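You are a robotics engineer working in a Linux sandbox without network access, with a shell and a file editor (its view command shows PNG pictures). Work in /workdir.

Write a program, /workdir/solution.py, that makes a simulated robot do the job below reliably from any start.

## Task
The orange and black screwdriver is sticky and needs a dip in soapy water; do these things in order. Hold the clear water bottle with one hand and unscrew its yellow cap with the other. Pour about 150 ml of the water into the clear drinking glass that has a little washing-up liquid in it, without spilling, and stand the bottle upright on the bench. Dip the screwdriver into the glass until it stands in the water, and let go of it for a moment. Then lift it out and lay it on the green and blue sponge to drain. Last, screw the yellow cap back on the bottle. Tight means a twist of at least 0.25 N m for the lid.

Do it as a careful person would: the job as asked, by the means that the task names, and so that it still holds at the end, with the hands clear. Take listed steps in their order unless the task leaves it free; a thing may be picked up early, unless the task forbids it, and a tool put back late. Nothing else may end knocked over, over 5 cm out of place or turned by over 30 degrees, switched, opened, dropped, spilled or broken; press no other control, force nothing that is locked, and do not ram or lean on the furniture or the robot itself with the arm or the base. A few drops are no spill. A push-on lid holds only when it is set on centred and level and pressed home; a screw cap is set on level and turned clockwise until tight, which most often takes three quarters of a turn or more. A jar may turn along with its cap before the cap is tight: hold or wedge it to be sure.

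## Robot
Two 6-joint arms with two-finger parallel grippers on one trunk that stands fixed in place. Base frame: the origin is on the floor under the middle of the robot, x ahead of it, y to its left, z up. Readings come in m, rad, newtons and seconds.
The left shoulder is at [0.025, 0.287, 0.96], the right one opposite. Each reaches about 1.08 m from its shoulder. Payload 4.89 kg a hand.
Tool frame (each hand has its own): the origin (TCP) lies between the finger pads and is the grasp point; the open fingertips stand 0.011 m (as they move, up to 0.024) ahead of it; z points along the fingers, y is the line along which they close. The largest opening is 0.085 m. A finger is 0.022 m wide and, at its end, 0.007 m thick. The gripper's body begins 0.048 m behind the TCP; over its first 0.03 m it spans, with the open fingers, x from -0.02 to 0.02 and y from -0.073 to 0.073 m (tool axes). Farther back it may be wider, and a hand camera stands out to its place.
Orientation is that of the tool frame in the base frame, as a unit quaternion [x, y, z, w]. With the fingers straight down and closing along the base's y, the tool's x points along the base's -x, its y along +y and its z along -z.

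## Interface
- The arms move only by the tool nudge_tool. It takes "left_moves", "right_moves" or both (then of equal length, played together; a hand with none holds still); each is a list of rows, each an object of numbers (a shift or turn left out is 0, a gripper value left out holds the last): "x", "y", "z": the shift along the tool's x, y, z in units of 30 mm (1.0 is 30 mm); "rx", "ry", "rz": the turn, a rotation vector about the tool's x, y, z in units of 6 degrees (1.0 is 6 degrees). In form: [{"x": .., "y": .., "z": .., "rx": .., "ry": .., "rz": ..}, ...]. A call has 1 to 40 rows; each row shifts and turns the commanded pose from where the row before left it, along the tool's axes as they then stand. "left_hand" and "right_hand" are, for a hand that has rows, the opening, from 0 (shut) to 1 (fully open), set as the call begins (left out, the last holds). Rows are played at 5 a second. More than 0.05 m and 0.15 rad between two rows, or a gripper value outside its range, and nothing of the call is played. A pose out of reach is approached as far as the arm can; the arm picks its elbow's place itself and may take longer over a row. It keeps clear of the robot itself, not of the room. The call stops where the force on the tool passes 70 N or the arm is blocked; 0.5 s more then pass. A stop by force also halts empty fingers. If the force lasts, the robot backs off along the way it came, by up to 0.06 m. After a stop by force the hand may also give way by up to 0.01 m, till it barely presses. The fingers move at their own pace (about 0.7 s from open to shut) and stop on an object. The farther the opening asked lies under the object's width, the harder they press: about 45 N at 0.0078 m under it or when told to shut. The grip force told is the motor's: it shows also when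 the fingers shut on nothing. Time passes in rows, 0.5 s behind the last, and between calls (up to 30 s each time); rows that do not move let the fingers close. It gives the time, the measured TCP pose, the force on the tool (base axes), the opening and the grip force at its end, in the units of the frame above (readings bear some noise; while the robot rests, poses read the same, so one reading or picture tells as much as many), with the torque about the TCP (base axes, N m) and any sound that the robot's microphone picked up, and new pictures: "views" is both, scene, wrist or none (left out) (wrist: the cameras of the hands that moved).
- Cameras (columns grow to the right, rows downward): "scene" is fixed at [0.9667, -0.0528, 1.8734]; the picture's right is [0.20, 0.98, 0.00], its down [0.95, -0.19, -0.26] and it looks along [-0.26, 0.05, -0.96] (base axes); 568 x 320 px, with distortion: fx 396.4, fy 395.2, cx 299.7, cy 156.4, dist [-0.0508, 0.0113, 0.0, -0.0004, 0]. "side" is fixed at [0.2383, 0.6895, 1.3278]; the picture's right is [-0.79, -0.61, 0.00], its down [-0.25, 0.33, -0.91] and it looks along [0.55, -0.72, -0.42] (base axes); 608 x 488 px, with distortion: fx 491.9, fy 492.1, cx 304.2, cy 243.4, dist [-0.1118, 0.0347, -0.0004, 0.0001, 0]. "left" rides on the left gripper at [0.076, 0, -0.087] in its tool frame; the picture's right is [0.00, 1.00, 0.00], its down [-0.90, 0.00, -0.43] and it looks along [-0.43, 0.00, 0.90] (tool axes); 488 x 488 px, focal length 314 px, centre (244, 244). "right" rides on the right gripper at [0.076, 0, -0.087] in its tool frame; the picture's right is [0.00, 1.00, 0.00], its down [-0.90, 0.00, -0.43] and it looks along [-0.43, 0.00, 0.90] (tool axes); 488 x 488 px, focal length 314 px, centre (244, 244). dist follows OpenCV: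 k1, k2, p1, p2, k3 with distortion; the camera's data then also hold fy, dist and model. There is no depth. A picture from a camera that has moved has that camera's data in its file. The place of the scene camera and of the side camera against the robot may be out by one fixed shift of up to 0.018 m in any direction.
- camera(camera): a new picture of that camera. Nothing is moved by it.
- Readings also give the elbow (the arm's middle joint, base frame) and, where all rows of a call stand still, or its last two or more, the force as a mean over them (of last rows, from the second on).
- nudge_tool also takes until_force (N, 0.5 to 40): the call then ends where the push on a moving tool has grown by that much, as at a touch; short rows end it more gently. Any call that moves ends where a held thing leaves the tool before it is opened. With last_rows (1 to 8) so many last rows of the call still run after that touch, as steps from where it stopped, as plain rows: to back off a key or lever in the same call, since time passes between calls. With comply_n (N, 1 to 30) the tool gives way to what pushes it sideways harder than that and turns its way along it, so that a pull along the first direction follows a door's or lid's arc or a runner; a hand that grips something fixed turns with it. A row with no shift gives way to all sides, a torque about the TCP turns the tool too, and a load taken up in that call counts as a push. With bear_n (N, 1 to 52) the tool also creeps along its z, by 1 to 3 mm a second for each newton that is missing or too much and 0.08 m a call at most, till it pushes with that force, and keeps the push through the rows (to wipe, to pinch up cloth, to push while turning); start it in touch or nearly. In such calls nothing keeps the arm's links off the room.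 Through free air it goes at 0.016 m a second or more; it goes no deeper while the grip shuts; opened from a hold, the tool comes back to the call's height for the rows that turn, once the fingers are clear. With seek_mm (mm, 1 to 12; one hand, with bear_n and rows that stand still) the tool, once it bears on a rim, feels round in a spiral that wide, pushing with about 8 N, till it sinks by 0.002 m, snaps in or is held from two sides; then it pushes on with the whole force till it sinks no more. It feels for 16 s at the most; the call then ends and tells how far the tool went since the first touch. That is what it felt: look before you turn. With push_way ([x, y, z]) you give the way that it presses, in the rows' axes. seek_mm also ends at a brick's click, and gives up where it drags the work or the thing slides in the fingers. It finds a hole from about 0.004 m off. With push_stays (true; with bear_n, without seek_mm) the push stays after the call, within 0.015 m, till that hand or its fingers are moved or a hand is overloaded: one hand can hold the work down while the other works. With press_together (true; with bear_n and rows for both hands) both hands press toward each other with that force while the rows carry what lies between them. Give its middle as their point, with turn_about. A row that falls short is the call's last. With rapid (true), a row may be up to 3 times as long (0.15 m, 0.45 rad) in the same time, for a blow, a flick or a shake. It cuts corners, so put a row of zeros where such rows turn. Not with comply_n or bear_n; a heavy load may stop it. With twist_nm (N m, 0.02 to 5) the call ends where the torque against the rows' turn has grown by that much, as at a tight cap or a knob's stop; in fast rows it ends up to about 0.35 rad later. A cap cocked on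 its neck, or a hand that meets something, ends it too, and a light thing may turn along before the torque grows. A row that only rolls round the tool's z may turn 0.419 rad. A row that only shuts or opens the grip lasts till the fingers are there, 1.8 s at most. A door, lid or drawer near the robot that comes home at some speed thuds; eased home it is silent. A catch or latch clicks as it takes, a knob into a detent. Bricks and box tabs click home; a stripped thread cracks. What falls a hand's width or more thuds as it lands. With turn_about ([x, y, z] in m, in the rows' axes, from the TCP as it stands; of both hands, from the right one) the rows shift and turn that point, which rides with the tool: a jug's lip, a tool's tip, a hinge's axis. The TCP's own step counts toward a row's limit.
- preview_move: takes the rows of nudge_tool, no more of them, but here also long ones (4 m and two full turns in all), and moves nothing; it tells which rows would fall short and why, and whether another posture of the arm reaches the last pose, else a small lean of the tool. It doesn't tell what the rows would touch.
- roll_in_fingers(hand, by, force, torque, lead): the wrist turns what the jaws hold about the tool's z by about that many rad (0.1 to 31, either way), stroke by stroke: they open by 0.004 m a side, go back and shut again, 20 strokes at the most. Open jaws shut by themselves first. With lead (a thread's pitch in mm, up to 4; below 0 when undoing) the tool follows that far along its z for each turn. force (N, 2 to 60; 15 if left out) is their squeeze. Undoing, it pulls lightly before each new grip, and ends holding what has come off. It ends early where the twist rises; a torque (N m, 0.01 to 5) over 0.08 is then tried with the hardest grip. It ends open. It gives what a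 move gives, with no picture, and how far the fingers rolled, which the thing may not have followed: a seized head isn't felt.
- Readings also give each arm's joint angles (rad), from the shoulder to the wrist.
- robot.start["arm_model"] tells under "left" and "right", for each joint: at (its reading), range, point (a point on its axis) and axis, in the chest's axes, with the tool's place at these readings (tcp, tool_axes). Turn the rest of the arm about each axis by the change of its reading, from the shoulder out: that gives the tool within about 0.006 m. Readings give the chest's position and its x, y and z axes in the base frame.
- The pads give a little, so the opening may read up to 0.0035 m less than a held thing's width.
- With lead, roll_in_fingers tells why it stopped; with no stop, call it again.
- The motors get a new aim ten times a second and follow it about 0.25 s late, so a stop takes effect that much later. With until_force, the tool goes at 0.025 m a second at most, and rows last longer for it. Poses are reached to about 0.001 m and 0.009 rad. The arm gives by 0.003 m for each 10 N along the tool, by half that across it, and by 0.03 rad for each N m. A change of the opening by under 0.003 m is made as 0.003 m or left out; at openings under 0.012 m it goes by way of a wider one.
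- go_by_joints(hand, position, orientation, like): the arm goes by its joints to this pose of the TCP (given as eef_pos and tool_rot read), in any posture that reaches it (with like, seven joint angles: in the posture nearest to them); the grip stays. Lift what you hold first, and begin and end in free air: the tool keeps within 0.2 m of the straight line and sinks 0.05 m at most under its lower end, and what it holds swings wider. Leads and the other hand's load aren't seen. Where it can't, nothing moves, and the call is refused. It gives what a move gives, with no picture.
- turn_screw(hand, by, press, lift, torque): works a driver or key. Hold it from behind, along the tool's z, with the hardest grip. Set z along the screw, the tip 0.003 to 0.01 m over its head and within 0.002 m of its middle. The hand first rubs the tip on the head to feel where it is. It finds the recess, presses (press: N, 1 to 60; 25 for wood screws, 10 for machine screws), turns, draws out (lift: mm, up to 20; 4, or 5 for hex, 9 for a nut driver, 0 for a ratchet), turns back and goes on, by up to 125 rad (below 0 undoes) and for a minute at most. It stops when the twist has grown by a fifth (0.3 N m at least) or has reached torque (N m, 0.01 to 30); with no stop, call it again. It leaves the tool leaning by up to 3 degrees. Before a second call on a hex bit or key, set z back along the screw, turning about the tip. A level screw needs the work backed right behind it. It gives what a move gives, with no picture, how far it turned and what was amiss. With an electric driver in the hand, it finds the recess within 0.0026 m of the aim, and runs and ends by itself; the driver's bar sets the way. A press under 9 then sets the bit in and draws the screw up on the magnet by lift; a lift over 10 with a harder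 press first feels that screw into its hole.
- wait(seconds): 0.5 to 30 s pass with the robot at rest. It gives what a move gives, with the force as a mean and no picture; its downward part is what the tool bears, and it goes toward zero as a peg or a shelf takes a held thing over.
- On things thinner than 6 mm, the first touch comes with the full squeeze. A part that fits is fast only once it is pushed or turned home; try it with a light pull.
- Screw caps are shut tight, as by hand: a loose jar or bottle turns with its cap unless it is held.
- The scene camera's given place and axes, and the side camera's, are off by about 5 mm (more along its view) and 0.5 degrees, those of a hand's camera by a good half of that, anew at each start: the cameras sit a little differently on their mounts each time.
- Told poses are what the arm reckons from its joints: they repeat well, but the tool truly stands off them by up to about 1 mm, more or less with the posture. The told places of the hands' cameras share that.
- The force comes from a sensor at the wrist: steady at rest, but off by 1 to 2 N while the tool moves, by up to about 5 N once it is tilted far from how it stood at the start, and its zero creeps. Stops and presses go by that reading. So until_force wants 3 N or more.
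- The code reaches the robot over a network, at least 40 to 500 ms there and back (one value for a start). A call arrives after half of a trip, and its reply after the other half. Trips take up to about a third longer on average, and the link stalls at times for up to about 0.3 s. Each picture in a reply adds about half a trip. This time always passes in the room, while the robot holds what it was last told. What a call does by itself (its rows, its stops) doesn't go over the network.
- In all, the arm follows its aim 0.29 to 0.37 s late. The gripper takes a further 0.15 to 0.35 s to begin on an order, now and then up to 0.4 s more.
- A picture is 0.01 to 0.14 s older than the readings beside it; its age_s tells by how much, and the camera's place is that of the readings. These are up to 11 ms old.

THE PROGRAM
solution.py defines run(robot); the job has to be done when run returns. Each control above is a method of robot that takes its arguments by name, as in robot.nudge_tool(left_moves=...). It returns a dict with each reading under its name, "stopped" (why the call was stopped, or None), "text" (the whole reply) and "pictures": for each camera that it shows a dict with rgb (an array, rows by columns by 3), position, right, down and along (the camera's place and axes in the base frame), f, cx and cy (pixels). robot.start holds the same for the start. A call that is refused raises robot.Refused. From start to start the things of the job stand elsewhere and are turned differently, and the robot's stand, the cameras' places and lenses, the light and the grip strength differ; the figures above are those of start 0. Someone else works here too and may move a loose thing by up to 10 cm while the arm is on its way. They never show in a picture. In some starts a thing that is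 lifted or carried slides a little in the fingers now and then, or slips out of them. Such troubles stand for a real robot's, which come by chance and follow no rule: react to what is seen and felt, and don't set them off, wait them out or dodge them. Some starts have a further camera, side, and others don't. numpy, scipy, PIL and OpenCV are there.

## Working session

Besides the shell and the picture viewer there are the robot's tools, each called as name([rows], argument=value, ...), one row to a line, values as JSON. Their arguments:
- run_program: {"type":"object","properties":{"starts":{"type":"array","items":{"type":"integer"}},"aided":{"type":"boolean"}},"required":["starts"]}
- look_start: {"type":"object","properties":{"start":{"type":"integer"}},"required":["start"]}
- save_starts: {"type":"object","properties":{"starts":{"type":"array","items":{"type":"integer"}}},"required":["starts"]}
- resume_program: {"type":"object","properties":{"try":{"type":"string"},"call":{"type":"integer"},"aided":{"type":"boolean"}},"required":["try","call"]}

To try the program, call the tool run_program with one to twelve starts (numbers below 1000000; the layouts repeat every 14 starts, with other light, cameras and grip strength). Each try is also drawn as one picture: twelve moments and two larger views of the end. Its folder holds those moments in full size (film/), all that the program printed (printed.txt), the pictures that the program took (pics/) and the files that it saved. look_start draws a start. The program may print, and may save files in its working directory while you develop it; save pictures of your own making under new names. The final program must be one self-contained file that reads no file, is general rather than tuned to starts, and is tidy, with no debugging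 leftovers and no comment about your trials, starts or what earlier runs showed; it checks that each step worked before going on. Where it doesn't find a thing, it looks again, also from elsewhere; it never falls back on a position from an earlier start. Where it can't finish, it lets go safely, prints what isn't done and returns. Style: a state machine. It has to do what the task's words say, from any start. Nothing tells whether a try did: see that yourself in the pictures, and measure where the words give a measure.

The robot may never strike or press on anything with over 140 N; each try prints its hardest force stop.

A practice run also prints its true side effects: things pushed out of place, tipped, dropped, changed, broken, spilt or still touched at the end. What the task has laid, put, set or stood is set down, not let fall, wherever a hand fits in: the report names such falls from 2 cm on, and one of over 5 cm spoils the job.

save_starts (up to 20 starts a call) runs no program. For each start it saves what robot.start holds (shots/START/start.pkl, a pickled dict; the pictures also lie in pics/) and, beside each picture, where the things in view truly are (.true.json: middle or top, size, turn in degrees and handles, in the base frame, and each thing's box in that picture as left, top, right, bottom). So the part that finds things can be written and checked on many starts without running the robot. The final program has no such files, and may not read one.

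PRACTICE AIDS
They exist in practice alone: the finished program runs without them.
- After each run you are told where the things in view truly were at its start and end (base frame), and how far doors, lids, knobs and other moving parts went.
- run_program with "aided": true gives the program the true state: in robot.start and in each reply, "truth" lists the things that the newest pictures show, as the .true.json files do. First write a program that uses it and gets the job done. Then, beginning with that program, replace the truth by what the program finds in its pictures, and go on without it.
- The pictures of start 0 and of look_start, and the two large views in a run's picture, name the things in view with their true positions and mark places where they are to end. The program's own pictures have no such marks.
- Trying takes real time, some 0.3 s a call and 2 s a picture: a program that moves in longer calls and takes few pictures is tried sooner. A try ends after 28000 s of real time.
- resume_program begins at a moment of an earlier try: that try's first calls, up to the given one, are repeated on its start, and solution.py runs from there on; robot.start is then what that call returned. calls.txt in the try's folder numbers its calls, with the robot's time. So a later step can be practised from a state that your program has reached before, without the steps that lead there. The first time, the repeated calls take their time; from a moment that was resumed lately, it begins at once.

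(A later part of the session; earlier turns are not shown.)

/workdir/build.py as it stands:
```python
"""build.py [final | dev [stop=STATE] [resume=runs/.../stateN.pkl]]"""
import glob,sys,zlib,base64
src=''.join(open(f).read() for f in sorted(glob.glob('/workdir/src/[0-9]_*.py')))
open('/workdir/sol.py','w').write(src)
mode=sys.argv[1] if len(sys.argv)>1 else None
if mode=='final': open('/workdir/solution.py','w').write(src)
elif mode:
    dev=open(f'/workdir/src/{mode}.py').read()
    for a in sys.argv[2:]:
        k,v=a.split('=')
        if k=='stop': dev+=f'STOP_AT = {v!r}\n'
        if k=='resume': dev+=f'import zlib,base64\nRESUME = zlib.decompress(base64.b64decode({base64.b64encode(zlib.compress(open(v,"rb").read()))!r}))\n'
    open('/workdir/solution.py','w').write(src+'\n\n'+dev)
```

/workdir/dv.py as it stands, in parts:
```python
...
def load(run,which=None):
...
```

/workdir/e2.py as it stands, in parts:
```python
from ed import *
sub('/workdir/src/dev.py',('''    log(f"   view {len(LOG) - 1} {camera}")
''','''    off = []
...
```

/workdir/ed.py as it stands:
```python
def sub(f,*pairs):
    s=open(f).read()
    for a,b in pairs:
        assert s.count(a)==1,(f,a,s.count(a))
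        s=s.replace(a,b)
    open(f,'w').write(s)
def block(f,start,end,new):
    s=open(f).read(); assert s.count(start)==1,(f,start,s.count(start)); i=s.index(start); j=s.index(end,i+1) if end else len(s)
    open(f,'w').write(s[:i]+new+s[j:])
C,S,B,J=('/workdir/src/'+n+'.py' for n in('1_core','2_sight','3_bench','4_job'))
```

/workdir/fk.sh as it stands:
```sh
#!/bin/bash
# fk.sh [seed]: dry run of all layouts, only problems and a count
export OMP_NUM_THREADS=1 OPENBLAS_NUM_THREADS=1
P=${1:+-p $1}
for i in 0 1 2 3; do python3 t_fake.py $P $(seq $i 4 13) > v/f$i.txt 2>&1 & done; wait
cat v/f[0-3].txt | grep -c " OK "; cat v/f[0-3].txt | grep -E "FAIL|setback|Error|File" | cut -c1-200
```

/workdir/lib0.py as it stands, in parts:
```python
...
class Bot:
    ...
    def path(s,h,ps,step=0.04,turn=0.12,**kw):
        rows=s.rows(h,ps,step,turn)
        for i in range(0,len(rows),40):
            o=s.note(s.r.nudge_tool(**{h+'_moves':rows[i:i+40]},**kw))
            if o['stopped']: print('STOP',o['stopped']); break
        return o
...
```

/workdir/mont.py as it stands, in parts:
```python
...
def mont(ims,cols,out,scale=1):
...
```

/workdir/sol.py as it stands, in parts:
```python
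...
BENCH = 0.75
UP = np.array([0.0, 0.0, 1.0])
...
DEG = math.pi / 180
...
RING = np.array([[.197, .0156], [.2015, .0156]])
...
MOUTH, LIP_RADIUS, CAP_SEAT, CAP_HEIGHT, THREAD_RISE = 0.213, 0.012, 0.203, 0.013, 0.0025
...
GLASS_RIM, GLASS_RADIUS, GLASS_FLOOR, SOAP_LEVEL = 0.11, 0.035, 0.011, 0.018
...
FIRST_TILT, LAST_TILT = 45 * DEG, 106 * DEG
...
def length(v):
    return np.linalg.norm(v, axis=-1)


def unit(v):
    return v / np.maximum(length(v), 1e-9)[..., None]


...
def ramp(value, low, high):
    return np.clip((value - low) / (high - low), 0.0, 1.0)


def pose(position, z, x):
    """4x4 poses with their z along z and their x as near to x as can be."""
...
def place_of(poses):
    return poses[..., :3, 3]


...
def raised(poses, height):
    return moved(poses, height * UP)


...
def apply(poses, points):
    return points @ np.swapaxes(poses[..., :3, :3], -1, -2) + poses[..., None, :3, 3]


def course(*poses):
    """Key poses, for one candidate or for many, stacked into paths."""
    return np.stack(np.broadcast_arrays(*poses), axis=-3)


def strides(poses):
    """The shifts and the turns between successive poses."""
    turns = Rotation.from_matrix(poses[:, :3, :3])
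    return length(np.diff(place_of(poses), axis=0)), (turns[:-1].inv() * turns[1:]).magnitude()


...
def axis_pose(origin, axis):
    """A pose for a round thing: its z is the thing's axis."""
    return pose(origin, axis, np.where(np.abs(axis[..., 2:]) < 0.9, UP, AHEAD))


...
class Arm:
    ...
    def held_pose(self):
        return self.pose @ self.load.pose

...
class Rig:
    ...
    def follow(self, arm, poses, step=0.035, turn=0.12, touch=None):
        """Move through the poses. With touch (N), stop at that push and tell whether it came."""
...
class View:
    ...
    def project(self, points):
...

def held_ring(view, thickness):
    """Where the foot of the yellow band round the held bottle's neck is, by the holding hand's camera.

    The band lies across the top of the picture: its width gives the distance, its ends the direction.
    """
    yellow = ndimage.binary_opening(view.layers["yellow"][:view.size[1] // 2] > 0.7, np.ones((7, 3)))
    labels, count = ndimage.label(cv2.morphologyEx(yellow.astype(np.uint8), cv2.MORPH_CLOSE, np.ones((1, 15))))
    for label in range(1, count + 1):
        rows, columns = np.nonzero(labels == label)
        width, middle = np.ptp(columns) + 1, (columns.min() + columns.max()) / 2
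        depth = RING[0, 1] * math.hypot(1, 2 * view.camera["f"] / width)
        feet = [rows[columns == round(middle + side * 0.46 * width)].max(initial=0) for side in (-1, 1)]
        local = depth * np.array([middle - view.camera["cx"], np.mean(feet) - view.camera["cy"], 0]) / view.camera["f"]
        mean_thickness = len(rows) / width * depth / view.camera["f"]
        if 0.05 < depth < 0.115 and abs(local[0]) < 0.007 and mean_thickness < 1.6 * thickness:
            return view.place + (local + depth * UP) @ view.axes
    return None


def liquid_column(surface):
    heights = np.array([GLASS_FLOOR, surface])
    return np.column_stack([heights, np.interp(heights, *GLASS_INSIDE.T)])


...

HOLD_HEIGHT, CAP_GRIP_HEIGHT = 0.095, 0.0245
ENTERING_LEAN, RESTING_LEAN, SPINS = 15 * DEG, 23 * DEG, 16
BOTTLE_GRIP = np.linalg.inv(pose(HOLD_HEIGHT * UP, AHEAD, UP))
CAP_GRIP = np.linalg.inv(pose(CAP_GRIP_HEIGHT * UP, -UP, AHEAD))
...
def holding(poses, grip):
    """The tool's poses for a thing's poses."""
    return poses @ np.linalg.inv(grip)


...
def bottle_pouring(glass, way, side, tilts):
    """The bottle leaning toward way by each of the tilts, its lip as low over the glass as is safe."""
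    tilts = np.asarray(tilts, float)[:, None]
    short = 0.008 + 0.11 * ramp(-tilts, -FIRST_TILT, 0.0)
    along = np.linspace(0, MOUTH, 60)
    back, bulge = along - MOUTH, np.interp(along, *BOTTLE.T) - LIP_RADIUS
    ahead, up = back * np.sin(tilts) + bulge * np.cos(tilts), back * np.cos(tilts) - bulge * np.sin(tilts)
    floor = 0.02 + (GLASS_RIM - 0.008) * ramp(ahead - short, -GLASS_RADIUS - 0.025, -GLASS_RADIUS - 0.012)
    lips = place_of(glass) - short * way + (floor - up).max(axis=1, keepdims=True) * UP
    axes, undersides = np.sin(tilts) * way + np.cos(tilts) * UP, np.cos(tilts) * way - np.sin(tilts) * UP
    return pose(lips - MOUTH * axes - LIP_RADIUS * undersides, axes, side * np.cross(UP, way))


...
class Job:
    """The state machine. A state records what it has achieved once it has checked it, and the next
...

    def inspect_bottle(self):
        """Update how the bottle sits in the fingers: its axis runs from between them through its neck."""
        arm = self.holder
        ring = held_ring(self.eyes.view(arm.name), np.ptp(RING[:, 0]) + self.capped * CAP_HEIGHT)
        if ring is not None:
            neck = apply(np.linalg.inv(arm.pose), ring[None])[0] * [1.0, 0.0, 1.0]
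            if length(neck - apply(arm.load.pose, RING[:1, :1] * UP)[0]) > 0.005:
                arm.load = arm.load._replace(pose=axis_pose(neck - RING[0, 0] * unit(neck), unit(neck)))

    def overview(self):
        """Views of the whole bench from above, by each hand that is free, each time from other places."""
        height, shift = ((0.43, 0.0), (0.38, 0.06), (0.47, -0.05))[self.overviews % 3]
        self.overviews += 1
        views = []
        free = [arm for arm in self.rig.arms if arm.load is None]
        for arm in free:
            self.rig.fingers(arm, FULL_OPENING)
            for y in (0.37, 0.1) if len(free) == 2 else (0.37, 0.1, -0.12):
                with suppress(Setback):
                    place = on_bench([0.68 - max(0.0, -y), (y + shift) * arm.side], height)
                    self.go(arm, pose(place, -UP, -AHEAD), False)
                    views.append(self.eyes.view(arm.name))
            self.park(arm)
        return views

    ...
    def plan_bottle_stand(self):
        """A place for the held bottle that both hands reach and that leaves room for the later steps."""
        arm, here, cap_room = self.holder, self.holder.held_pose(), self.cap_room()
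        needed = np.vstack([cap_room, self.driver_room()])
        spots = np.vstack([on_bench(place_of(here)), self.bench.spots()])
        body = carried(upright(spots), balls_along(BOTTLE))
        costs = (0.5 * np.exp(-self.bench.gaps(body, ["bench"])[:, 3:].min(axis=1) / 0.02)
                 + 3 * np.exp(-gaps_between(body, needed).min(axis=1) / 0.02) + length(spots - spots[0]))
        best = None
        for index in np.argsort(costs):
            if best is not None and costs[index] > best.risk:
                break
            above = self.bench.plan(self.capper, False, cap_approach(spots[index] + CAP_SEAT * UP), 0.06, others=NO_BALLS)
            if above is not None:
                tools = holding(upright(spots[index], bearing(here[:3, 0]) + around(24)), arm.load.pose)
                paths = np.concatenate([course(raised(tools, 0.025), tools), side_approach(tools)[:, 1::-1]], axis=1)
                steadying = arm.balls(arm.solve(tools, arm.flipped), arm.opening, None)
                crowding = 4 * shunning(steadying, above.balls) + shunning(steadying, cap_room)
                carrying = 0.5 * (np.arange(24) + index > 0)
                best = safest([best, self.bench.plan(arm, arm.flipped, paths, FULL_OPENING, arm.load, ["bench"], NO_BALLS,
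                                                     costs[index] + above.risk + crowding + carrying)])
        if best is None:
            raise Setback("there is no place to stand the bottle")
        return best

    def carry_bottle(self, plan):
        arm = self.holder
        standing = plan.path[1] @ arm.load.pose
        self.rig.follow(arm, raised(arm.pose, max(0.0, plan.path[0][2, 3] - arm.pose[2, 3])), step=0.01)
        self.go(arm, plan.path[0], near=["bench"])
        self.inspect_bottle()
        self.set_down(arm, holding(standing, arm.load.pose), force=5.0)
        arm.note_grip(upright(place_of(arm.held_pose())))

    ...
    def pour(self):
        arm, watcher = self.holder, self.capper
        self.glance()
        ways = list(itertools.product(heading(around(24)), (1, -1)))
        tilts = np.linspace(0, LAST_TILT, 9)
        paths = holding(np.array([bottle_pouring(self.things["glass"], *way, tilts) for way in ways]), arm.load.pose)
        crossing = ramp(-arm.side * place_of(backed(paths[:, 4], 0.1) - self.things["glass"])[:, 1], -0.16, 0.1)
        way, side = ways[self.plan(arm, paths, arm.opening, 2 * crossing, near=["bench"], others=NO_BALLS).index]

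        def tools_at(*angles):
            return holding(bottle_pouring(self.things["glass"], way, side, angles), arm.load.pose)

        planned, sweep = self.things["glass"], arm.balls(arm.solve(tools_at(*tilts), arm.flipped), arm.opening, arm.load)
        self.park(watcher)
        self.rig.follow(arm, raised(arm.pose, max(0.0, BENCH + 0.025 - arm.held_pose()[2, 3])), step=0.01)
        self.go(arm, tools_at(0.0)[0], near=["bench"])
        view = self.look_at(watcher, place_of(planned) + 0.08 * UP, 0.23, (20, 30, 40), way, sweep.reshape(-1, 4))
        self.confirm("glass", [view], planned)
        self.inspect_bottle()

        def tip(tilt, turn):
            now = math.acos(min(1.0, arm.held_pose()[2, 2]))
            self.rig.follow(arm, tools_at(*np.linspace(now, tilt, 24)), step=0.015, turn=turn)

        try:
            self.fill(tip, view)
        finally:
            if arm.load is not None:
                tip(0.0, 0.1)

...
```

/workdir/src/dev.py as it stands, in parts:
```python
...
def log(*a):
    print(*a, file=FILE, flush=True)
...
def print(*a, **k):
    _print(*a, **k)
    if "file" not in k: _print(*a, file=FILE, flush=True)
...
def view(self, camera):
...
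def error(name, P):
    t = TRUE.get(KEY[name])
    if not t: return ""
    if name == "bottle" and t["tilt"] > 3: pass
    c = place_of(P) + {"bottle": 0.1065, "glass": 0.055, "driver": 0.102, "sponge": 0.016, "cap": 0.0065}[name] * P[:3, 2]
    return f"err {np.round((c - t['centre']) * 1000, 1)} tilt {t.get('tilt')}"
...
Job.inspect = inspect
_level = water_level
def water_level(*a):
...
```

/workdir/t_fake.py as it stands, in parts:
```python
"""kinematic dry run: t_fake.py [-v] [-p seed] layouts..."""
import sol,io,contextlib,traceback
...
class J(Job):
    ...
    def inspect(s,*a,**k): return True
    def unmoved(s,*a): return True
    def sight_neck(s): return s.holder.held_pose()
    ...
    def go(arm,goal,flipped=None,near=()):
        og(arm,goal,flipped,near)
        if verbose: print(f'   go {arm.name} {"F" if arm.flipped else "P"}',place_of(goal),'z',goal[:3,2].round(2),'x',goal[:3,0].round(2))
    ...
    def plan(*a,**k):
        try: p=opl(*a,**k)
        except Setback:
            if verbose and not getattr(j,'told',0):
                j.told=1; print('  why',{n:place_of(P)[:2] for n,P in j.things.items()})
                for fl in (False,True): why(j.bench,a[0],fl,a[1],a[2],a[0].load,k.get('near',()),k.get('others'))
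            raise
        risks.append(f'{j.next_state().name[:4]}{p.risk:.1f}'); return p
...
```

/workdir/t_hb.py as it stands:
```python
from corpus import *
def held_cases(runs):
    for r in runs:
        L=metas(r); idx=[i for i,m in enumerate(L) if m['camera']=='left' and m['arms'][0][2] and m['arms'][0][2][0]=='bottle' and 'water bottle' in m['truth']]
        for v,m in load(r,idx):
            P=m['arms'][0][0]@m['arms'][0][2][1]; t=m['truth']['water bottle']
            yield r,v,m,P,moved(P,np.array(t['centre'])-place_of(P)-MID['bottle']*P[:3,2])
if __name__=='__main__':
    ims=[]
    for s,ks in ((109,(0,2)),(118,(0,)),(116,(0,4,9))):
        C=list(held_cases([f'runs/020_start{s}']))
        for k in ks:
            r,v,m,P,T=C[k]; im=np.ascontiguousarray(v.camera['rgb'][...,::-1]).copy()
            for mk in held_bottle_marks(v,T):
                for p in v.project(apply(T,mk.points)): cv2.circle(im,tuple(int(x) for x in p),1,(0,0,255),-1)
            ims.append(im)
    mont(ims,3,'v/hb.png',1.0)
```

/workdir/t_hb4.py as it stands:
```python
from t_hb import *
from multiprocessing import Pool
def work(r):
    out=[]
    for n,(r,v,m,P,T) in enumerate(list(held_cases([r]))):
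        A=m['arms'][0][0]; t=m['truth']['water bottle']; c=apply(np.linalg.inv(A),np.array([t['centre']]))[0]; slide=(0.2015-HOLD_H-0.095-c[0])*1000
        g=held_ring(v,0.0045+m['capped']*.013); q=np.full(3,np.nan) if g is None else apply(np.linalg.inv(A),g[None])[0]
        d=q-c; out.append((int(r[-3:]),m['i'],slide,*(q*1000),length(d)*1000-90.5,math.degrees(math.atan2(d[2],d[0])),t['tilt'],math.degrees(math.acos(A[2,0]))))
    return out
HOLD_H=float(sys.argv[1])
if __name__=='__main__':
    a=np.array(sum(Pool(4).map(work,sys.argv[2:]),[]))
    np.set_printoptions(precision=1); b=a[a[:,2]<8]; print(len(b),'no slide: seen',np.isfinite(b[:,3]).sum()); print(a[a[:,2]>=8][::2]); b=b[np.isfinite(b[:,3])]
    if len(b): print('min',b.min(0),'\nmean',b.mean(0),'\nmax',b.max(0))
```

```bash
cd /workdir && cat mont.py dv.py | head -80; cat > t_hb5.py <<'E'
from t_hb import *
C=list(held_cases(['runs/021_start120']))
ims=[]
for r,v,m,P,T in C:
    A=m['arms'][0][0]; t=m['truth']['water bottle']; c=apply(np.linalg.inv(A),np.array([t['centre']]))[0]
    g=held_ring(v,0.0045+m['capped']*.013)
    print(m['i'],m['state'],(c*1000).round(1),t['tilt'],round(math.degrees(math.acos(A[2,0]))),None if g is None else (apply(np.linalg.inv(A),g[None])[0]*1000).round(1))
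    if m['i'] in (13,15,27,37,42,44) or len(ims)==0: ims.append(np.ascontiguousarray(v.camera['rgb'][...,::-1]))
mont(ims,3,'v/hb.png',0.8)
E
python3 t_hb5.py
```

```text
import sys,cv2,numpy as np
def mont(ims,cols,out,scale=1):
    ims=[cv2.imread(i) if isinstance(i,str) else i for i in ims]
    if scale!=1: ims=[cv2.resize(i,None,fx=scale,fy=scale,interpolation=cv2.INTER_CUBIC if scale>1 else cv2.INTER_AREA) for i in ims]
    h=max(i.shape[0] for i in ims);w=max(i.shape[1] for i in ims)
    rows=(len(ims)+cols-1)//cols
    M=np.zeros((rows*h,cols*w,3),np.uint8)
    for k,i in enumerate(ims):
        if i.ndim==2: i=cv2.cvtColor(i,cv2.COLOR_GRAY2BGR)
        M[k//cols*h:k//cols*h+i.shape[0],k%cols*w:k%cols*w+i.shape[1]]=i
    cv2.imwrite(out,M)
if __name__=='__main__':
    mont(sys.argv[4:],int(sys.argv[2]),sys.argv[1],float(sys.argv[3]))
"""offline helpers: load(run) -> list of (View, meta); overlay(view, marks, pose)"""
from sol import *
import pickle,glob,sys,time
from mont import mont
from t_col import truth
np.set_printoptions(precision=3,suppress=True,linewidth=200)
KEY = {"bottle": "water bottle", "glass": "drinking glass", "driver": "cross screwdriver", "sponge": "sponge", "cap": "lid"}
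def metas(run): return pickle.load(open(run+'/views.pkl','rb'))
def load(run,which=None):
    L=metas(run); fs=[f for f in sorted(glob.glob(run+'/pics/*.png')) if not f.split('/')[-1].startswith('000')]
    fs=fs[len(fs)-len(L):]
    def pic(i): return dict(L[i]['cam'],rgb=cv2.imread(fs[i])[...,::-1].copy(),name=L[i]['camera'])
    def told(m): return pose(*(np.array(m['cam'][k]) for k in("position","along","right")))
    eyes=Eyes(None)
    if 'mounts' in L[-1]: eyes.mounts=L[-1]['mounts']
    else:
        for k,c in enumerate(('left','right')):
            idx=[i for i,m in enumerate(L) if m['camera']==c][:2]
            eyes.mounts[c]=np.linalg.inv(L[idx[0]]['arms'][k][0])@told(L[idx[0]])
            eyes.tints[c]=L[idx[0]]['tint']; eyes.calibrate(c,[View(pic(i),told(L[i]),L[i]['tint'],NO_BALLS) for i in idx])
    out=[]
    for i,(m,f) in enumerate(zip(L,fs)):
        if which is not None and i not in which: continue
        c=m['camera']; assert c in f,(i,f)
        m['i']=i; m['file']=f
        P=m['arms'][c=='right'][0]@eyes.mounts[c] if c in('left','right') else eyes.mounts.get(c,told(m))
        out.append((View(pic(i),P,m['tint'],m['screens']),m))
    return out
def true_pose(name,t):
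    c=np.array(t['centre'])
    if name=='driver':
        a=heading(t['yaw']*DEG)
        if t.get('tilt',0)>3: a=unit(c-np.array(t['handles'][0]))
        return axis_pose(c-0.102*a,a)
    if name=='sponge':
        k=np.array(t['corners']); e=[level(k[(i+1)%4]-k[i]) for i in range(4)]; return upright(c,bearing(max(e,key=length)))
    return upright(c)
def overlay(v,marks,P,size=260,half=0.075,centre=None,layer=None):
    c=place_of(P)+0.05*P[:3,2] if centre is None else centre
    uv=v.project(c[None])[0]; k=size/(2*half*v.scale(c))
    M=np.array([[k,0,size/2-k*uv[0]],[0,k,size/2-k*uv[1]]])
    src=v.camera['rgb'][...,::-1] if layer is None else cv2.cvtColor((v.layers[layer].clip(0,1)*255).astype(np.uint8),cv2.COLOR_GRAY2BGR)
    im=cv2.warpAffine(np.ascontiguousarray(src),M,(size,size),flags=cv2.INTER_CUBIC)
    if layer is None: im=cv2.convertScaleAbs(im,alpha=1.4)
    for m in (marks(v,P) if marks else []):
        seen=v.sees(apply(P,m.points)); off,st=trace(v,P,m,0.003)
        for p,s,o,g,n in zip(v.project(apply(P,m.points)),seen,off,st,m.normals):
            q=(M@np.append(p,1)); col=(255,0,0) if not s else (0,255,0) if g>0.4 else (0,255,255) if g>0.15 else (0,0,255)
            cv2.circle(im,(int(q[0]*8),int(q[1]*8)),8,col,-1,cv2.LINE_AA,3)
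    return im
def survey_run(st): return glob.glob(f'runs/00[89]_start{st}')[0]
def why(bench,arm,flipped,paths,opening,load=None,near=(),others=None,n=4):
    q=arm.solve(paths,flipped); fr=arm.freedom(q).min(1); jm=np.abs(np.diff(q,axis=1)).max(axis=(1,2),initial=0); u=np.flatnonzero((fr>0)&(jm<1.8))
    print(f'  why {arm.name} flipped={flipped}: {len(paths)} paths, {np.isfinite(fr).sum()} reachable, {len(u)} usable')
    if not len(u): return
    B=arm.balls(q[u],opening,load); others=bench.rig.other(arm).balls_now() if others is None else others
    G={'other':gaps_between(B,others)-0.015}; th=bench.things; room=bench.room
    bench.things={}; G['clutter/bench']=bench.gaps(B,near); bench.things=th
    for k,P in th.items():
        g=gaps_to_posts(B,posts_of(k,P))
        if k in near: g[...,FIRST_PAD:]=1
        G[k]=g
    A=np.stack(list(G.values()),1); w=A.reshape(len(u),-1).min(1)
    for i in np.argsort(-w)[:n]:
        o,k,b=np.unravel_index(A[i].argmin(),A[i].shape); print(f'    cand {u[i]} gap {w[i]:.3f} {list(G)[o]} key {k} ball {b} at {B[i,k,b]} free {fr[u[i]]:.3f} z {paths[u[i],-1,:3,2].round(2)}')
14 POUR [-4.6 -0.4 -3.6] 6 0 [86.8 -0.8 -4.7]
15 POUR [-9.7 -0.9 -3.1] 38 37 [81.1  0.4 -4.9]
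17 POUR [-10.2  -0.7  -2.8] 62 62 [81.2 -1.7 10.3]
19 POUR [-9.6 -0.5 -2.5] 67 67 [82.1  0.8 -2.5]
21 POUR [-9.7 -0.5 -2.6] 70 70 [82.   0.8 -2.5]
23 POUR [-9.9 -0.4 -2.7] 72 72 [81.6  0.8 -2.7]
25 POUR [-9.1 -1.  -2.7] 74 74 [81.5  0.7 -3.4]
27 POUR [-15.9  -0.5  -6.1] 76 76 [71.3 -2.4  2.9]
29 POUR [-15.3  -0.5  -5.5] 78 78 [ 73.    0.7 -11.8]
31 POUR [-15.7  -0.3  -5.6] 79 79 [ 72.8   1.1 -10.1]
33 POUR [-15.7  -0.2  -6.1] 81 81 [ 73.4   0.7 -11.7]
35 POUR [-15.8  -0.9  -6.3] 81 81 [ 72.7   0.8 -11.4]
37 POUR [-15.6  -0.4 -10. ] 82 81 [73.4  1.3 -6.6]
39 POUR [-16.3  -0.5  -9.7] 82 81 [73.7  0.5 -7.8]
42 STAND_BOTTLE [-11.6  -0.4 -15.8] 20 2 None
```

View /workdir/v/hb.png

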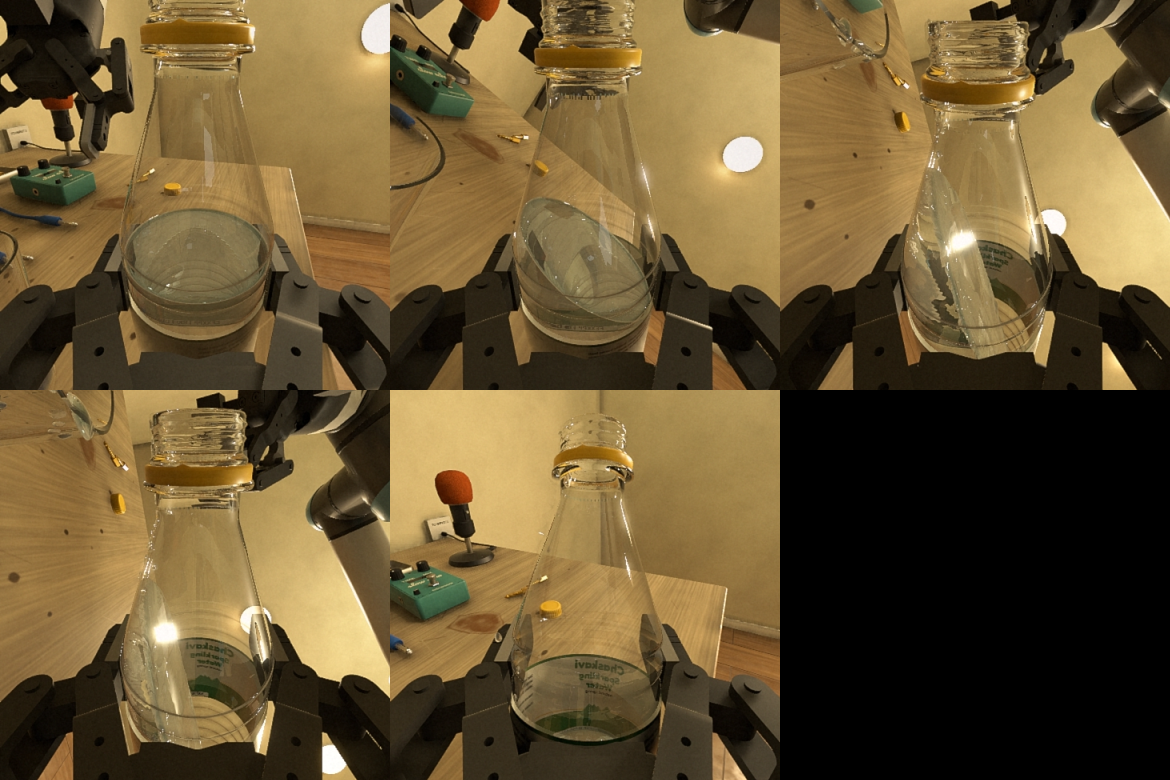

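```bash
cd /workdir && cat > t_hb6.py <<'E'
from t_hb import *
C=list(held_cases(['runs/021_start120']))
ims=[]
for r,v,m,P,T in C:
    if m['i'] in (14,17,27,42):
        rgb=np.ascontiguousarray(v.camera['rgb'][:160,140:360,::-1]); ims.append(rgb)
        ims.append((v.layers['yellow'][:160,140:360]*255).astype(np.uint8))
        yellow = ndimage.binary_opening(v.layers["yellow"][:v.size[1] // 2] > 0.7, np.ones((7, 3)))
        ims.append((yellow[:160,140:360]*255).astype(np.uint8))
mont(ims,3,'v/hb.png',1.6)
E
python3 t_hb6.py
```

```text
(no output)
```

View /workdir/v/hb.png

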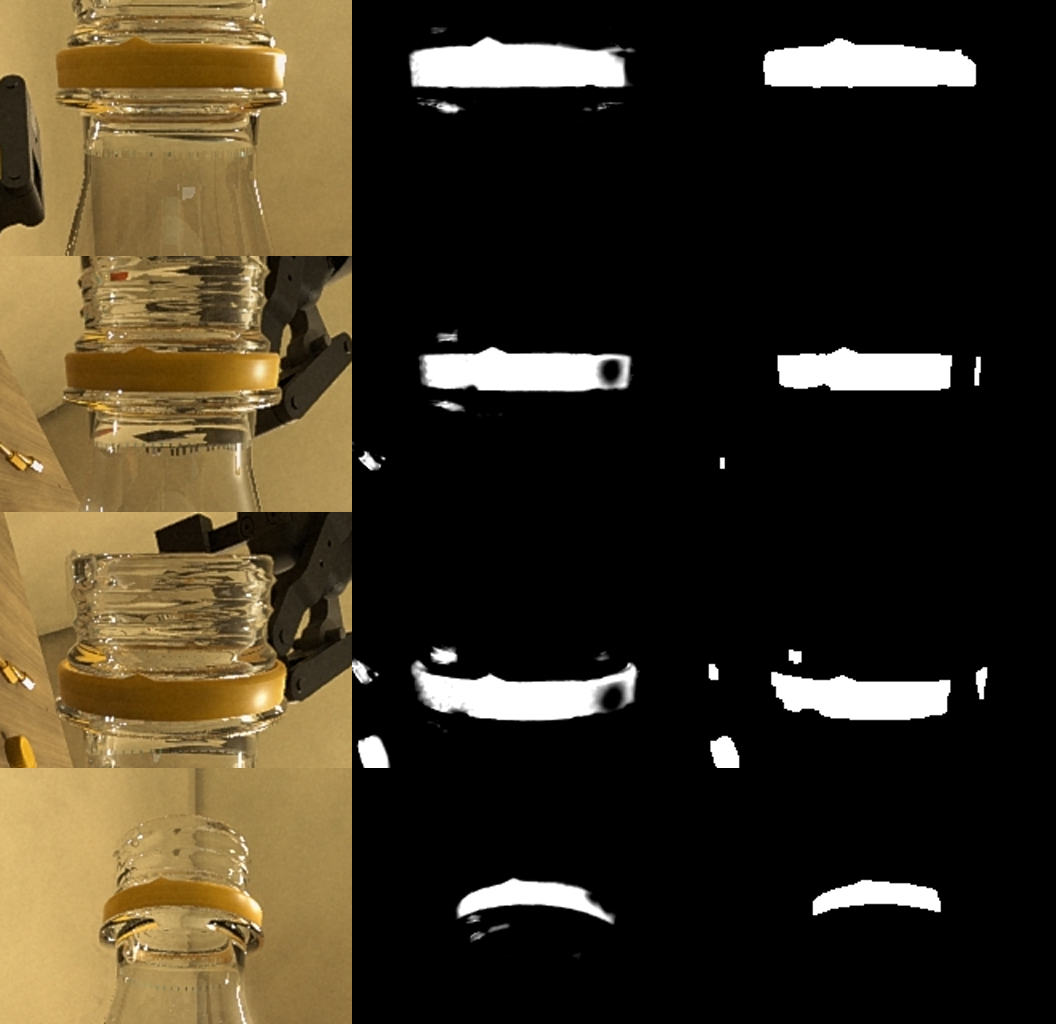

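```bash
cd /workdir && grep -n -A22 "view 39" runs/021_start120/log.txt | cut -c1-170; grep -n -B12 "view 13" runs/021_start120/log.txt | cut -c1-170
```

```text
192:   view 39 left OFF held bottle [29. -2.  5.] tilt 82 vs 81
193-   inspect bottle False moved [0. 0. 0.] deg 0.0 before err [28.8 -1.8  5.3] tilt 82 after err [28.8 -1.8  5.3] tilt 82
194-   view 40 right OFF held bottle [29. -2.  5.] tilt 82 vs 81
195-   level 0.0685 ml 147 tilt 81.2
196-   locate q [0.61]
197-   #125 t=247.3 nudge_tool left {'left_moves': 17} [ 0.6701 -0.2204  0.8729] F [-11.   -3.7  19.1] w 0.0591 
198- after POUR #125 cpu 7 {'glass': [0.797, -0.185], 'sponge': [0.803, 0.427], 'driver': [0.855, -0.098], 'cap': [0.799, -0.519]}
199-STAND_BOTTLE
200-   #126 t=252.0 nudge_tool right {'right_moves': 19} [ 0.5193 -0.4414  1.1681] F [-0.2  0.1 -0.3] w 0.0853 
201-   view 41 scene OFF held bottle [  3. -11.  26.] tilt 4 vs 1
202-   #128 t=254.8 nudge_tool left {'left_moves': 1} [ 0.6714 -0.2197  0.8728] F [-6.7 -2.9 17.7] w 0.0591 
203-   #129 t=257.6 nudge_tool left {'left_moves': 10} [ 0.6432 -0.3563  0.8693] F [ 1.3  8.  13.3] w 0.0589 
204-   view 42 left OFF held bottle [  6. -15.  23.] tilt 20 vs 2
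205-   inspect bottle False moved [0. 0. 0.] deg 0.0 before err [  6.2 -14.6  22.8] tilt 20 after err [  6.2 -14.6  22.8] tilt 20
206-   #131 t=259.0 nudge_tool left {'left_moves': 2, 'until_force': 6.0} [ 0.6424 -0.3585  0.8696] F [-1.8 -1.1  0.7] w 0.0589 stopped in row 2 (left hand): the force on
207-   #132 t=260.3 nudge_tool left {'left_moves': 1, 'left_hand': 1.0} [ 0.6424 -0.3584  0.8686] F [-2.2  0.6 -0.1] w 0.0848 
208-   #133 t=263.5 nudge_tool left {'left_moves': 13} [ 0.5778 -0.2454  1.0201] F [-1.7 -0.3 -0.2] w 0.0848 
209-   view 43 left OFF bottle [ 22. -45.   1.] tilt 0 vs 0
210-   locate q [0.76]
211-   spot bottle [ 0.6212 -0.3125  0.75  ] moved [-21.7  44.9  -0. ] err [ 0.2 -0.5  0.5] tilt 0
212-   #135 t=269.0 nudge_tool left {'left_moves': 23} [0.6221 0.4409 1.1682] F [-0.4 -0.3  0.4] w 0.0848 
213- after STAND_BOTTLE #135 cpu 9 {'glass': [0.797, -0.185], 'sponge': [0.803, 0.427], 'driver': [0.855, -0.098], 'cap': [0.799, -0.519], 'bottle': [0.621, -0.312]}
214-TAKE_DRIVER
63-   #37 t=110.9 nudge_tool right {'right_moves': 6} [ 0.7995 -0.5201  0.8439] F [-0.2  0.  -0.5] w 0.0605 
64-   view 11 right
65-   locate q [1.0]
66-   spot cap [ 0.7987 -0.5189  0.75  ] moved [-0.4  0.8  0. ] err [-0.3  0.1  0.5] tilt 0
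67- after PUT_CAP_DOWN #38 cpu 4 {'glass': [0.798, -0.181], 'sponge': [0.803, 0.427], 'driver': [0.855, -0.098], 'cap': [0.799, -0.519]}
68-POUR
69-   view 12 scene
70-   #40 t=115.1 nudge_tool right {'right_moves': 16} [ 0.5192 -0.4414  1.1706] F [-0.3 -0.3 -0.6] w 0.0605 
71-   #41 t=116.8 nudge_tool left {'left_moves': 5} [0.717  0.0862 0.8693] F [-2.   1.  -3.8] w 0.0589 
72-   #42 t=122.2 nudge_tool left {'left_moves': 23} [ 0.6734 -0.2146  0.8652] F [-1.8 -0.1 -3.1] w 0.0581 
73-   #43 t=123.7 nudge_tool right {'right_moves': 1, 'right_hand': 1.0} [ 0.5195 -0.4411  1.1704] F [ 0.   0.4 -0.1] w 0.0853 
74-   #44 t=128.2 nudge_tool right {'right_moves': 19} [ 0.822  -0.2787  0.8977] F [-0.6 -0.4 -2. ] w 0.0853 
75:   view 13 right OFF held bottle [-0. -3. 16.] tilt 6 vs 0
```

```bash
cd /workdir && cat > e1.py <<'E'
from ed import *
block(S,'def held_ring(','def liquid_column(','''def held_ring(view, expected, thickness):
    """Where the foot of the yellow band round the held bottle's neck is, by the holding hand's camera.

    The band lies across the top of the picture, centred like the fingers; its width gives the distance.
    """
    focal, middle = view.camera["f"], view.project(expected[None])[0, 0]
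    yellow = ndimage.binary_opening(view.layers["yellow"][:view.size[1] // 2] > 0.7, np.ones((7, 3)))
    labels, _ = ndimage.label(cv2.morphologyEx(yellow.astype(np.uint8), cv2.MORPH_CLOSE, np.ones((1, 15))))
    for label in np.unique(labels[:, round(middle)])[1:]:
        rows, columns = np.nonzero(labels == label)
        aside = np.abs(columns - middle) + 0.5
        depth = RING[0, 1] * math.hypot(1, focal / aside.max())
        foot = rows[aside > 0.9 * aside.max()].max()
        area = len(rows) * (depth / focal) ** 2 / (2 * RING[0, 1])
        if 0.05 < depth < 0.125 and 0.6 * np.ptp(RING[:, 0]) < area < 1.6 * thickness:
            return view.place + depth * np.array([0.0, (foot - view.camera["cy"]) / focal, 1.0]) @ view.axes
    return None


''')
block(J,'    def inspect_bottle(self):','    def overview(','''    def inspect_bottle(self):
        """Update how the bottle sits in the fingers: its axis runs from between them through its neck."""
        arm = self.holder
        expected = apply(arm.held_pose(), RING[:1, :1] * UP)[0]
        ring = held_ring(self.eyes.view(arm.name), expected, np.ptp(RING[:, 0]) + self.capped * CAP_HEIGHT)
        if ring is not None and length(ring - expected) > 0.005:
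            neck = apply(np.linalg.inv(arm.pose), ring[None])[0] * [1.0, 0.0, 1.0]
            arm.load = arm.load._replace(pose=axis_pose(neck - RING[0, 0] * unit(neck), unit(neck)))

''')
sub(B,('''    short = 0.008 + 0.11 * ramp(-tilts, -FIRST_TILT, 0.0)
    along = np.linspace(0, MOUTH, 60)''','''    short = 0.005 + 0.11 * ramp(-tilts, -FIRST_TILT, 0.0)
    along = np.linspace(-SLIDE_ROOM, MOUTH, 60)'''),
 ('floor = 0.02 + (GLASS_RIM - 0.008) *','floor = BOTTLE_LIFT - SLIDE_ROOM + (GLASS_RIM - 0.008) *'),
 ('HOLD_HEIGHT, CAP_GRIP_HEIGHT = 0.095, 0.0245\n','HOLD_HEIGHT, CAP_GRIP_HEIGHT = 0.095, 0.0245\nBOTTLE_LIFT, SLIDE_ROOM = 0.045, 0.025  # the carried bottle may slide down in the fingers\n'))
sub(J,('course(raised(tools, 0.025), tools), side_approach','course(raised(tools, BOTTLE_LIFT), tools), side_approach'),
 ('''        self.rig.follow(arm, raised(arm.pose, max(0.0, plan.path[0][2, 3] - arm.pose[2, 3])), step=0.01)
        self.go(arm, plan.path[0], near=["bench"])
        self.inspect_bottle()
''','''        self.lift_bottle()
        self.go(arm, raised(holding(standing, arm.load.pose), BOTTLE_LIFT))
        self.inspect_bottle()
'''),
 ('''    def carry_bottle(self, plan):''','''    def lift_bottle(self):
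        arm = self.holder
        self.rig.follow(arm, raised(arm.pose, max(0.0, BENCH + BOTTLE_LIFT - arm.held_pose()[2, 3])), step=0.01)
        self.inspect_bottle()

    def carry_bottle(self, plan):'''),
 ('''        self.rig.follow(arm, raised(arm.pose, max(0.0, BENCH + 0.025 - arm.held_pose()[2, 3])), step=0.01)
        self.go(arm, tools_at(0.0)[0], near=["bench"])
''','''        self.lift_bottle()
        self.go(arm, tools_at(0.0)[0])
'''))
sub('src/dev.py',('_level = water_level','''_bottle = Job.inspect_bottle
def inspect_bottle(self):
    b = self.holder.held_pose(); _bottle(self); P = self.holder.held_pose()
    if length(place_of(P - b)) > 1e-6: log("   inspect bottle moved", np.round(place_of(P - b) * 1000, 1), "deg", round(float(strides(np.stack([b, P]))[1][0] / DEG), 1), "before", error("bottle", b), "after", error("bottle", P))
Job.inspect_bottle = inspect_bottle
_level = water_level'''))
sub('t_fake.py',("    def unmoved(s,*a)","    def inspect_bottle(s): pass\n    def unmoved(s,*a)"))
sub('t_hb4.py',("held_ring(v,0.0045","held_ring(v,apply(P,RING[:1,:1]*UP)[0],0.0045"))
sub('t_hb5.py',("held_ring(v,0.0045","held_ring(v,apply(P,RING[:1,:1]*UP)[0],0.0045"))
E
python3 e1.py && python3 build.py && python3 t_hb5.py && python3 t_hb4.py 0.095 runs/020_* runs/021_* | tail -22
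```

```text
14 POUR [-4.6 -0.4 -3.6] 6 0 [ 86.   -0.6 -12.4]
15 POUR [-9.7 -0.9 -3.1] 38 37 [80.7 -0.6 -7.2]
17 POUR [-10.2  -0.7  -2.8] 62 62 [80.8 -0.6 -4.7]
19 POUR [-9.6 -0.5 -2.5] 67 67 [80.8 -0.6 -3.4]
21 POUR [-9.7 -0.5 -2.6] 70 70 [80.8 -0.6 -3.4]
23 POUR [-9.9 -0.4 -2.7] 72 72 [80.8 -0.6 -3.4]
25 POUR [-9.1 -1.  -2.7] 74 74 [80.8 -0.6 -4.7]
27 POUR [-15.9  -0.5  -6.1] 76 76 [ 73.2  -0.6 -13.1]
29 POUR [-15.3  -0.5  -5.5] 78 78 [ 72.5  -0.6 -12.3]
31 POUR [-15.7  -0.3  -5.6] 79 79 [ 73.1  -0.6 -11.5]
33 POUR [-15.7  -0.2  -6.1] 81 81 [ 72.7  -0.6 -12.2]
35 POUR [-15.8  -0.9  -6.3] 81 81 [ 72.5  -0.6 -11.8]
37 POUR [-15.6  -0.4 -10. ] 82 81 [73.9 -0.6 -8.7]
39 POUR [-16.3  -0.5  -9.7] 82 81 [73.5 -0.6 -9.5]
42 STAND_BOTTLE [-11.6  -0.4 -15.8] 20 2 [78.9 -0.5 37.8]
343 no slide: seen 8
[[109.   14.   24.2  76.4   0.    7.1  -1.4   0.6   1.    0.2]
 [109.   18.   23.2  77.3   0.   -5.2  -0.8  -7.3  60.   61.8]
 [109.   22.   23.1  77.3   0.   -3.2  -1.2  -5.7  68.   70.3]
 [109.   26.   23.9  77.2   0.   -1.9  -0.5  -5.1  72.   73.8]
 [109.   30.   26.7  74.7   0.   -2.3  -0.4  -3.3  77.   77.3]
 [109.   34.   26.1  74.7   0.   -2.3  -1.   -3.   79.   79.4]
 [109.   38.   25.8  74.7   0.   -2.3  -1.4  -3.2  79.   79.2]
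 [120.   14.   16.1  86.   -0.6 -12.4   0.5  -5.5   6.    0.2]
 [120.   17.   21.7  80.8  -0.6  -4.7   0.5  -1.2  62.   62.2]
 [120.   21.   21.2  80.8  -0.6  -3.4   0.1  -0.5  70.   70.5]
 [120.   25.   20.6  80.8  -0.6  -4.7  -0.5  -1.3  74.   74.1]
 [120.   29.   26.8  72.5  -0.6 -12.3  -2.4  -4.4  78.   77.7]
 [120.   33.   27.2  72.7  -0.6 -12.2  -1.9  -3.9  81.   80.6]
 [120.   37.   27.1  73.9  -0.6  -8.7  -1.    0.9  82.   81.4]
 [120.   42.   23.1  78.9  -0.5  37.8  14.7  30.6  20.    2.3]]
min [108.   15.   -0.2  41.   -1.2 -27.4 -58.1 -35.1   0.    0.1] 
mean [116.   32.5   0.4  46.7   1.9  -3.3 -50.1  -4.4  17.   17.2] 
max [122.   62.    0.8  54.3   6.   22.4 -37.2  31.9  62.   62. ]
```

```bash
cd /workdir && cat > e1.py <<'E'
from ed import *
sub(S,('''        area = len(rows) * (depth / focal) ** 2 / (2 * RING[0, 1])
        if 0.05 < depth < 0.125 and 0.6 * np.ptp(RING[:, 0]) < area < 1.6 * thickness:
''','''        height = len(rows) / np.ptp(columns) * depth / focal
        if 0.05 < depth < 0.125 and np.ptp(columns) > 1.6 * aside.max() and height < 1.6 * thickness:
'''))
E
python3 e1.py && python3 build.py && python3 t_hb4.py 0.095 runs/020_* runs/021_* | tail -22 | grep -v "^ \[109\|^ \[120" ; python3 t_hb5.py | tail -3; ./fk.sh; ./fk.sh 1
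```

```text
343 no slide: seen 0
[[109.   14.   24.2  76.4   0.    7.1  -1.4   0.6   1.    0.2]
37 POUR [-15.6  -0.4 -10. ] 82 81 [73.9 -0.6 -8.7]
39 POUR [-16.3  -0.5  -9.7] 82 81 [73.5 -0.6 -9.5]
42 STAND_BOTTLE [-11.6  -0.4 -15.8] 20 2 [78.9 -0.5 37.8]
14
14
```

```bash
cd /workdir && cat runs/021_start123/printed.txt | head -70; grep -l "cap slipped" runs/0[12]*/printed.txt; grep -n -B3 "cap slipped" runs/0[12]*/log.txt | grep "#" | cut -c1-190
```

```text
SURVEY
HOLD_BOTTLE
STEADY_BOTTLE
UNSCREW
PUT_CAP_DOWN
  setback: the cap slipped out of the fingers
SEARCH
POUR
STAND_BOTTLE
TAKE_DRIVER
DIP
TAKE_DRIVER
DRAIN
HOLD_BOTTLE
STEADY_BOTTLE
TAKE_CAP
SCREW_ON
  setback: the cap slipped out of the fingers
SEARCH
TAKE_CAP
SCREW_ON
  setback: the cap slipped out of the fingers
SEARCH
TAKE_CAP
  setback: the cap slipped out of the fingers
SEARCH
TAKE_CAP
SCREW_ON
  setback: the cap has not sunk onto the thread
TAKE_CAP
SCREW_ON
  setback: the cap has not sunk onto the thread
TAKE_CAP
SCREW_ON
  setback: the cap has not sunk onto the thread
TAKE_CAP
Not done: screwing the cap on; clearing the hands.
runs/010_start2/printed.txt
runs/012_start105/printed.txt
runs/020_start117/printed.txt
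runs/021_start123/printed.txt
runs/010_start2/log.txt-374-   #233 t=546.0 nudge_tool right {'right_moves': 24} [ 0.7304 -0.5017  0.9222] F [-0.1  0.   0.2] w 0.0 stopped in row 7 (right hand): the held thing left the too
runs/010_start2/log.txt-376- after HOLD_BOTTLE #233 cpu 24 {'glass': [0.663, -0.036], 'sponge': [0.674, 0.251], 'bottle': [0.741, 0.075], 'driver': [0.641, 0.19]}
runs/012_start105/log.txt-300-   #201 t=482.5 nudge_tool right {'right_moves': 30} [ 0.7739 -0.2543  0.9803] F [-0.5  0.1  0.1] w 0.0092 stopped in row 9 (right hand): the held thing left th
runs/012_start105/log.txt-302- after HOLD_BOTTLE #201 cpu 13 {'glass': [0.794, -0.005], 'sponge': [0.687, 0.503], 'bottle': [0.644, -0.366], 'driver': [0.695, 0.579]}
runs/020_start117/log.txt-339-   #227 t=507.7 nudge_tool right {'right_moves': 1, 'right_hand': 0.0} [ 0.8479 -0.401   0.7747] F [ 0.  -0.6  0.6] w 0.0314 
runs/020_start117/log.txt-340-   #228 t=509.6 nudge_tool right {'right_moves': 7} [ 0.8479 -0.4008  0.8423] F [-0.5 -0.5  0.2] w 0.0 stopped in row 7 (right hand): the held thing left the to
runs/020_start117/log.txt-341- after TAKE_CAP #228 cpu 12 {'glass': [0.881, -0.207], 'sponge': [0.773, 0.256], 'bottle': [0.69, -0.123], 'driver': [0.811, 0.194]}
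runs/021_start123/log.txt-58-   #32 t=103.0 nudge_tool right {'right_moves': 38} [ 0.848  -0.5206  0.8842] F [-0.2 -0.2  0.3] w 0.0 stopped in row 38 (right hand): the held thing left the to
runs/021_start123/log.txt-60- after PUT_CAP_DOWN #32 cpu 3 {'glass': [0.848, -0.066], 'sponge': [0.702, 0.35], 'driver': [0.932, -0.267]}
runs/021_start123/log.txt-316-   #196 t=403.7 nudge_tool right {'right_moves': 38} [ 0.7695 -0.2029  0.9654] F [0.  0.  0.4] w 0.0 stopped in row 19 (right hand): the held thing left the too
runs/021_start123/log.txt-318- after SCREW_ON #196 cpu 12 {'glass': [0.85, -0.066], 'sponge': [0.701, 0.352], 'driver': [0.631, 0.334]}
runs/021_start123/log.txt-363-   #225 t=481.5 nudge_tool right {'right_moves': 5} [ 0.8474 -0.3604  0.805 ] F [-1.   0.4  0.4] w 0.0 stopped in row 5 (right hand): the held thing left the to
runs/021_start123/log.txt-364- after PUT_CAP_DOWN #225 cpu 13 {'glass': [0.85, -0.066], 'sponge': [0.701, 0.352], 'driver': [0.631, 0.334]}
runs/021_start123/log.txt-365- after SCREW_ON #225 cpu 13 {'glass': [0.85, -0.066], 'sponge': [0.701, 0.352], 'driver': [0.631, 0.334]}
runs/021_start123/log.txt-392-   #243 t=516.7 nudge_tool right {'right_moves': 1, 'right_hand': 0.0} [ 0.8524 -0.3684  0.7739] F [-0.3  0.2  0.3] w 0.0312 
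runs/021_start123/log.txt-393-   #244 t=518.5 nudge_tool right {'right_moves': 7} [ 0.8529 -0.3686  0.8424] F [-0.3  0.  -0.3] w 0.0 stopped in row 7 (right hand): the held thing left the to
runs/021_start123/log.txt-394- after TAKE_CAP #244 cpu 14 {'glass': [0.85, -0.066], 'sponge': [0.701, 0.352], 'driver': [0.631, 0.334]}
```

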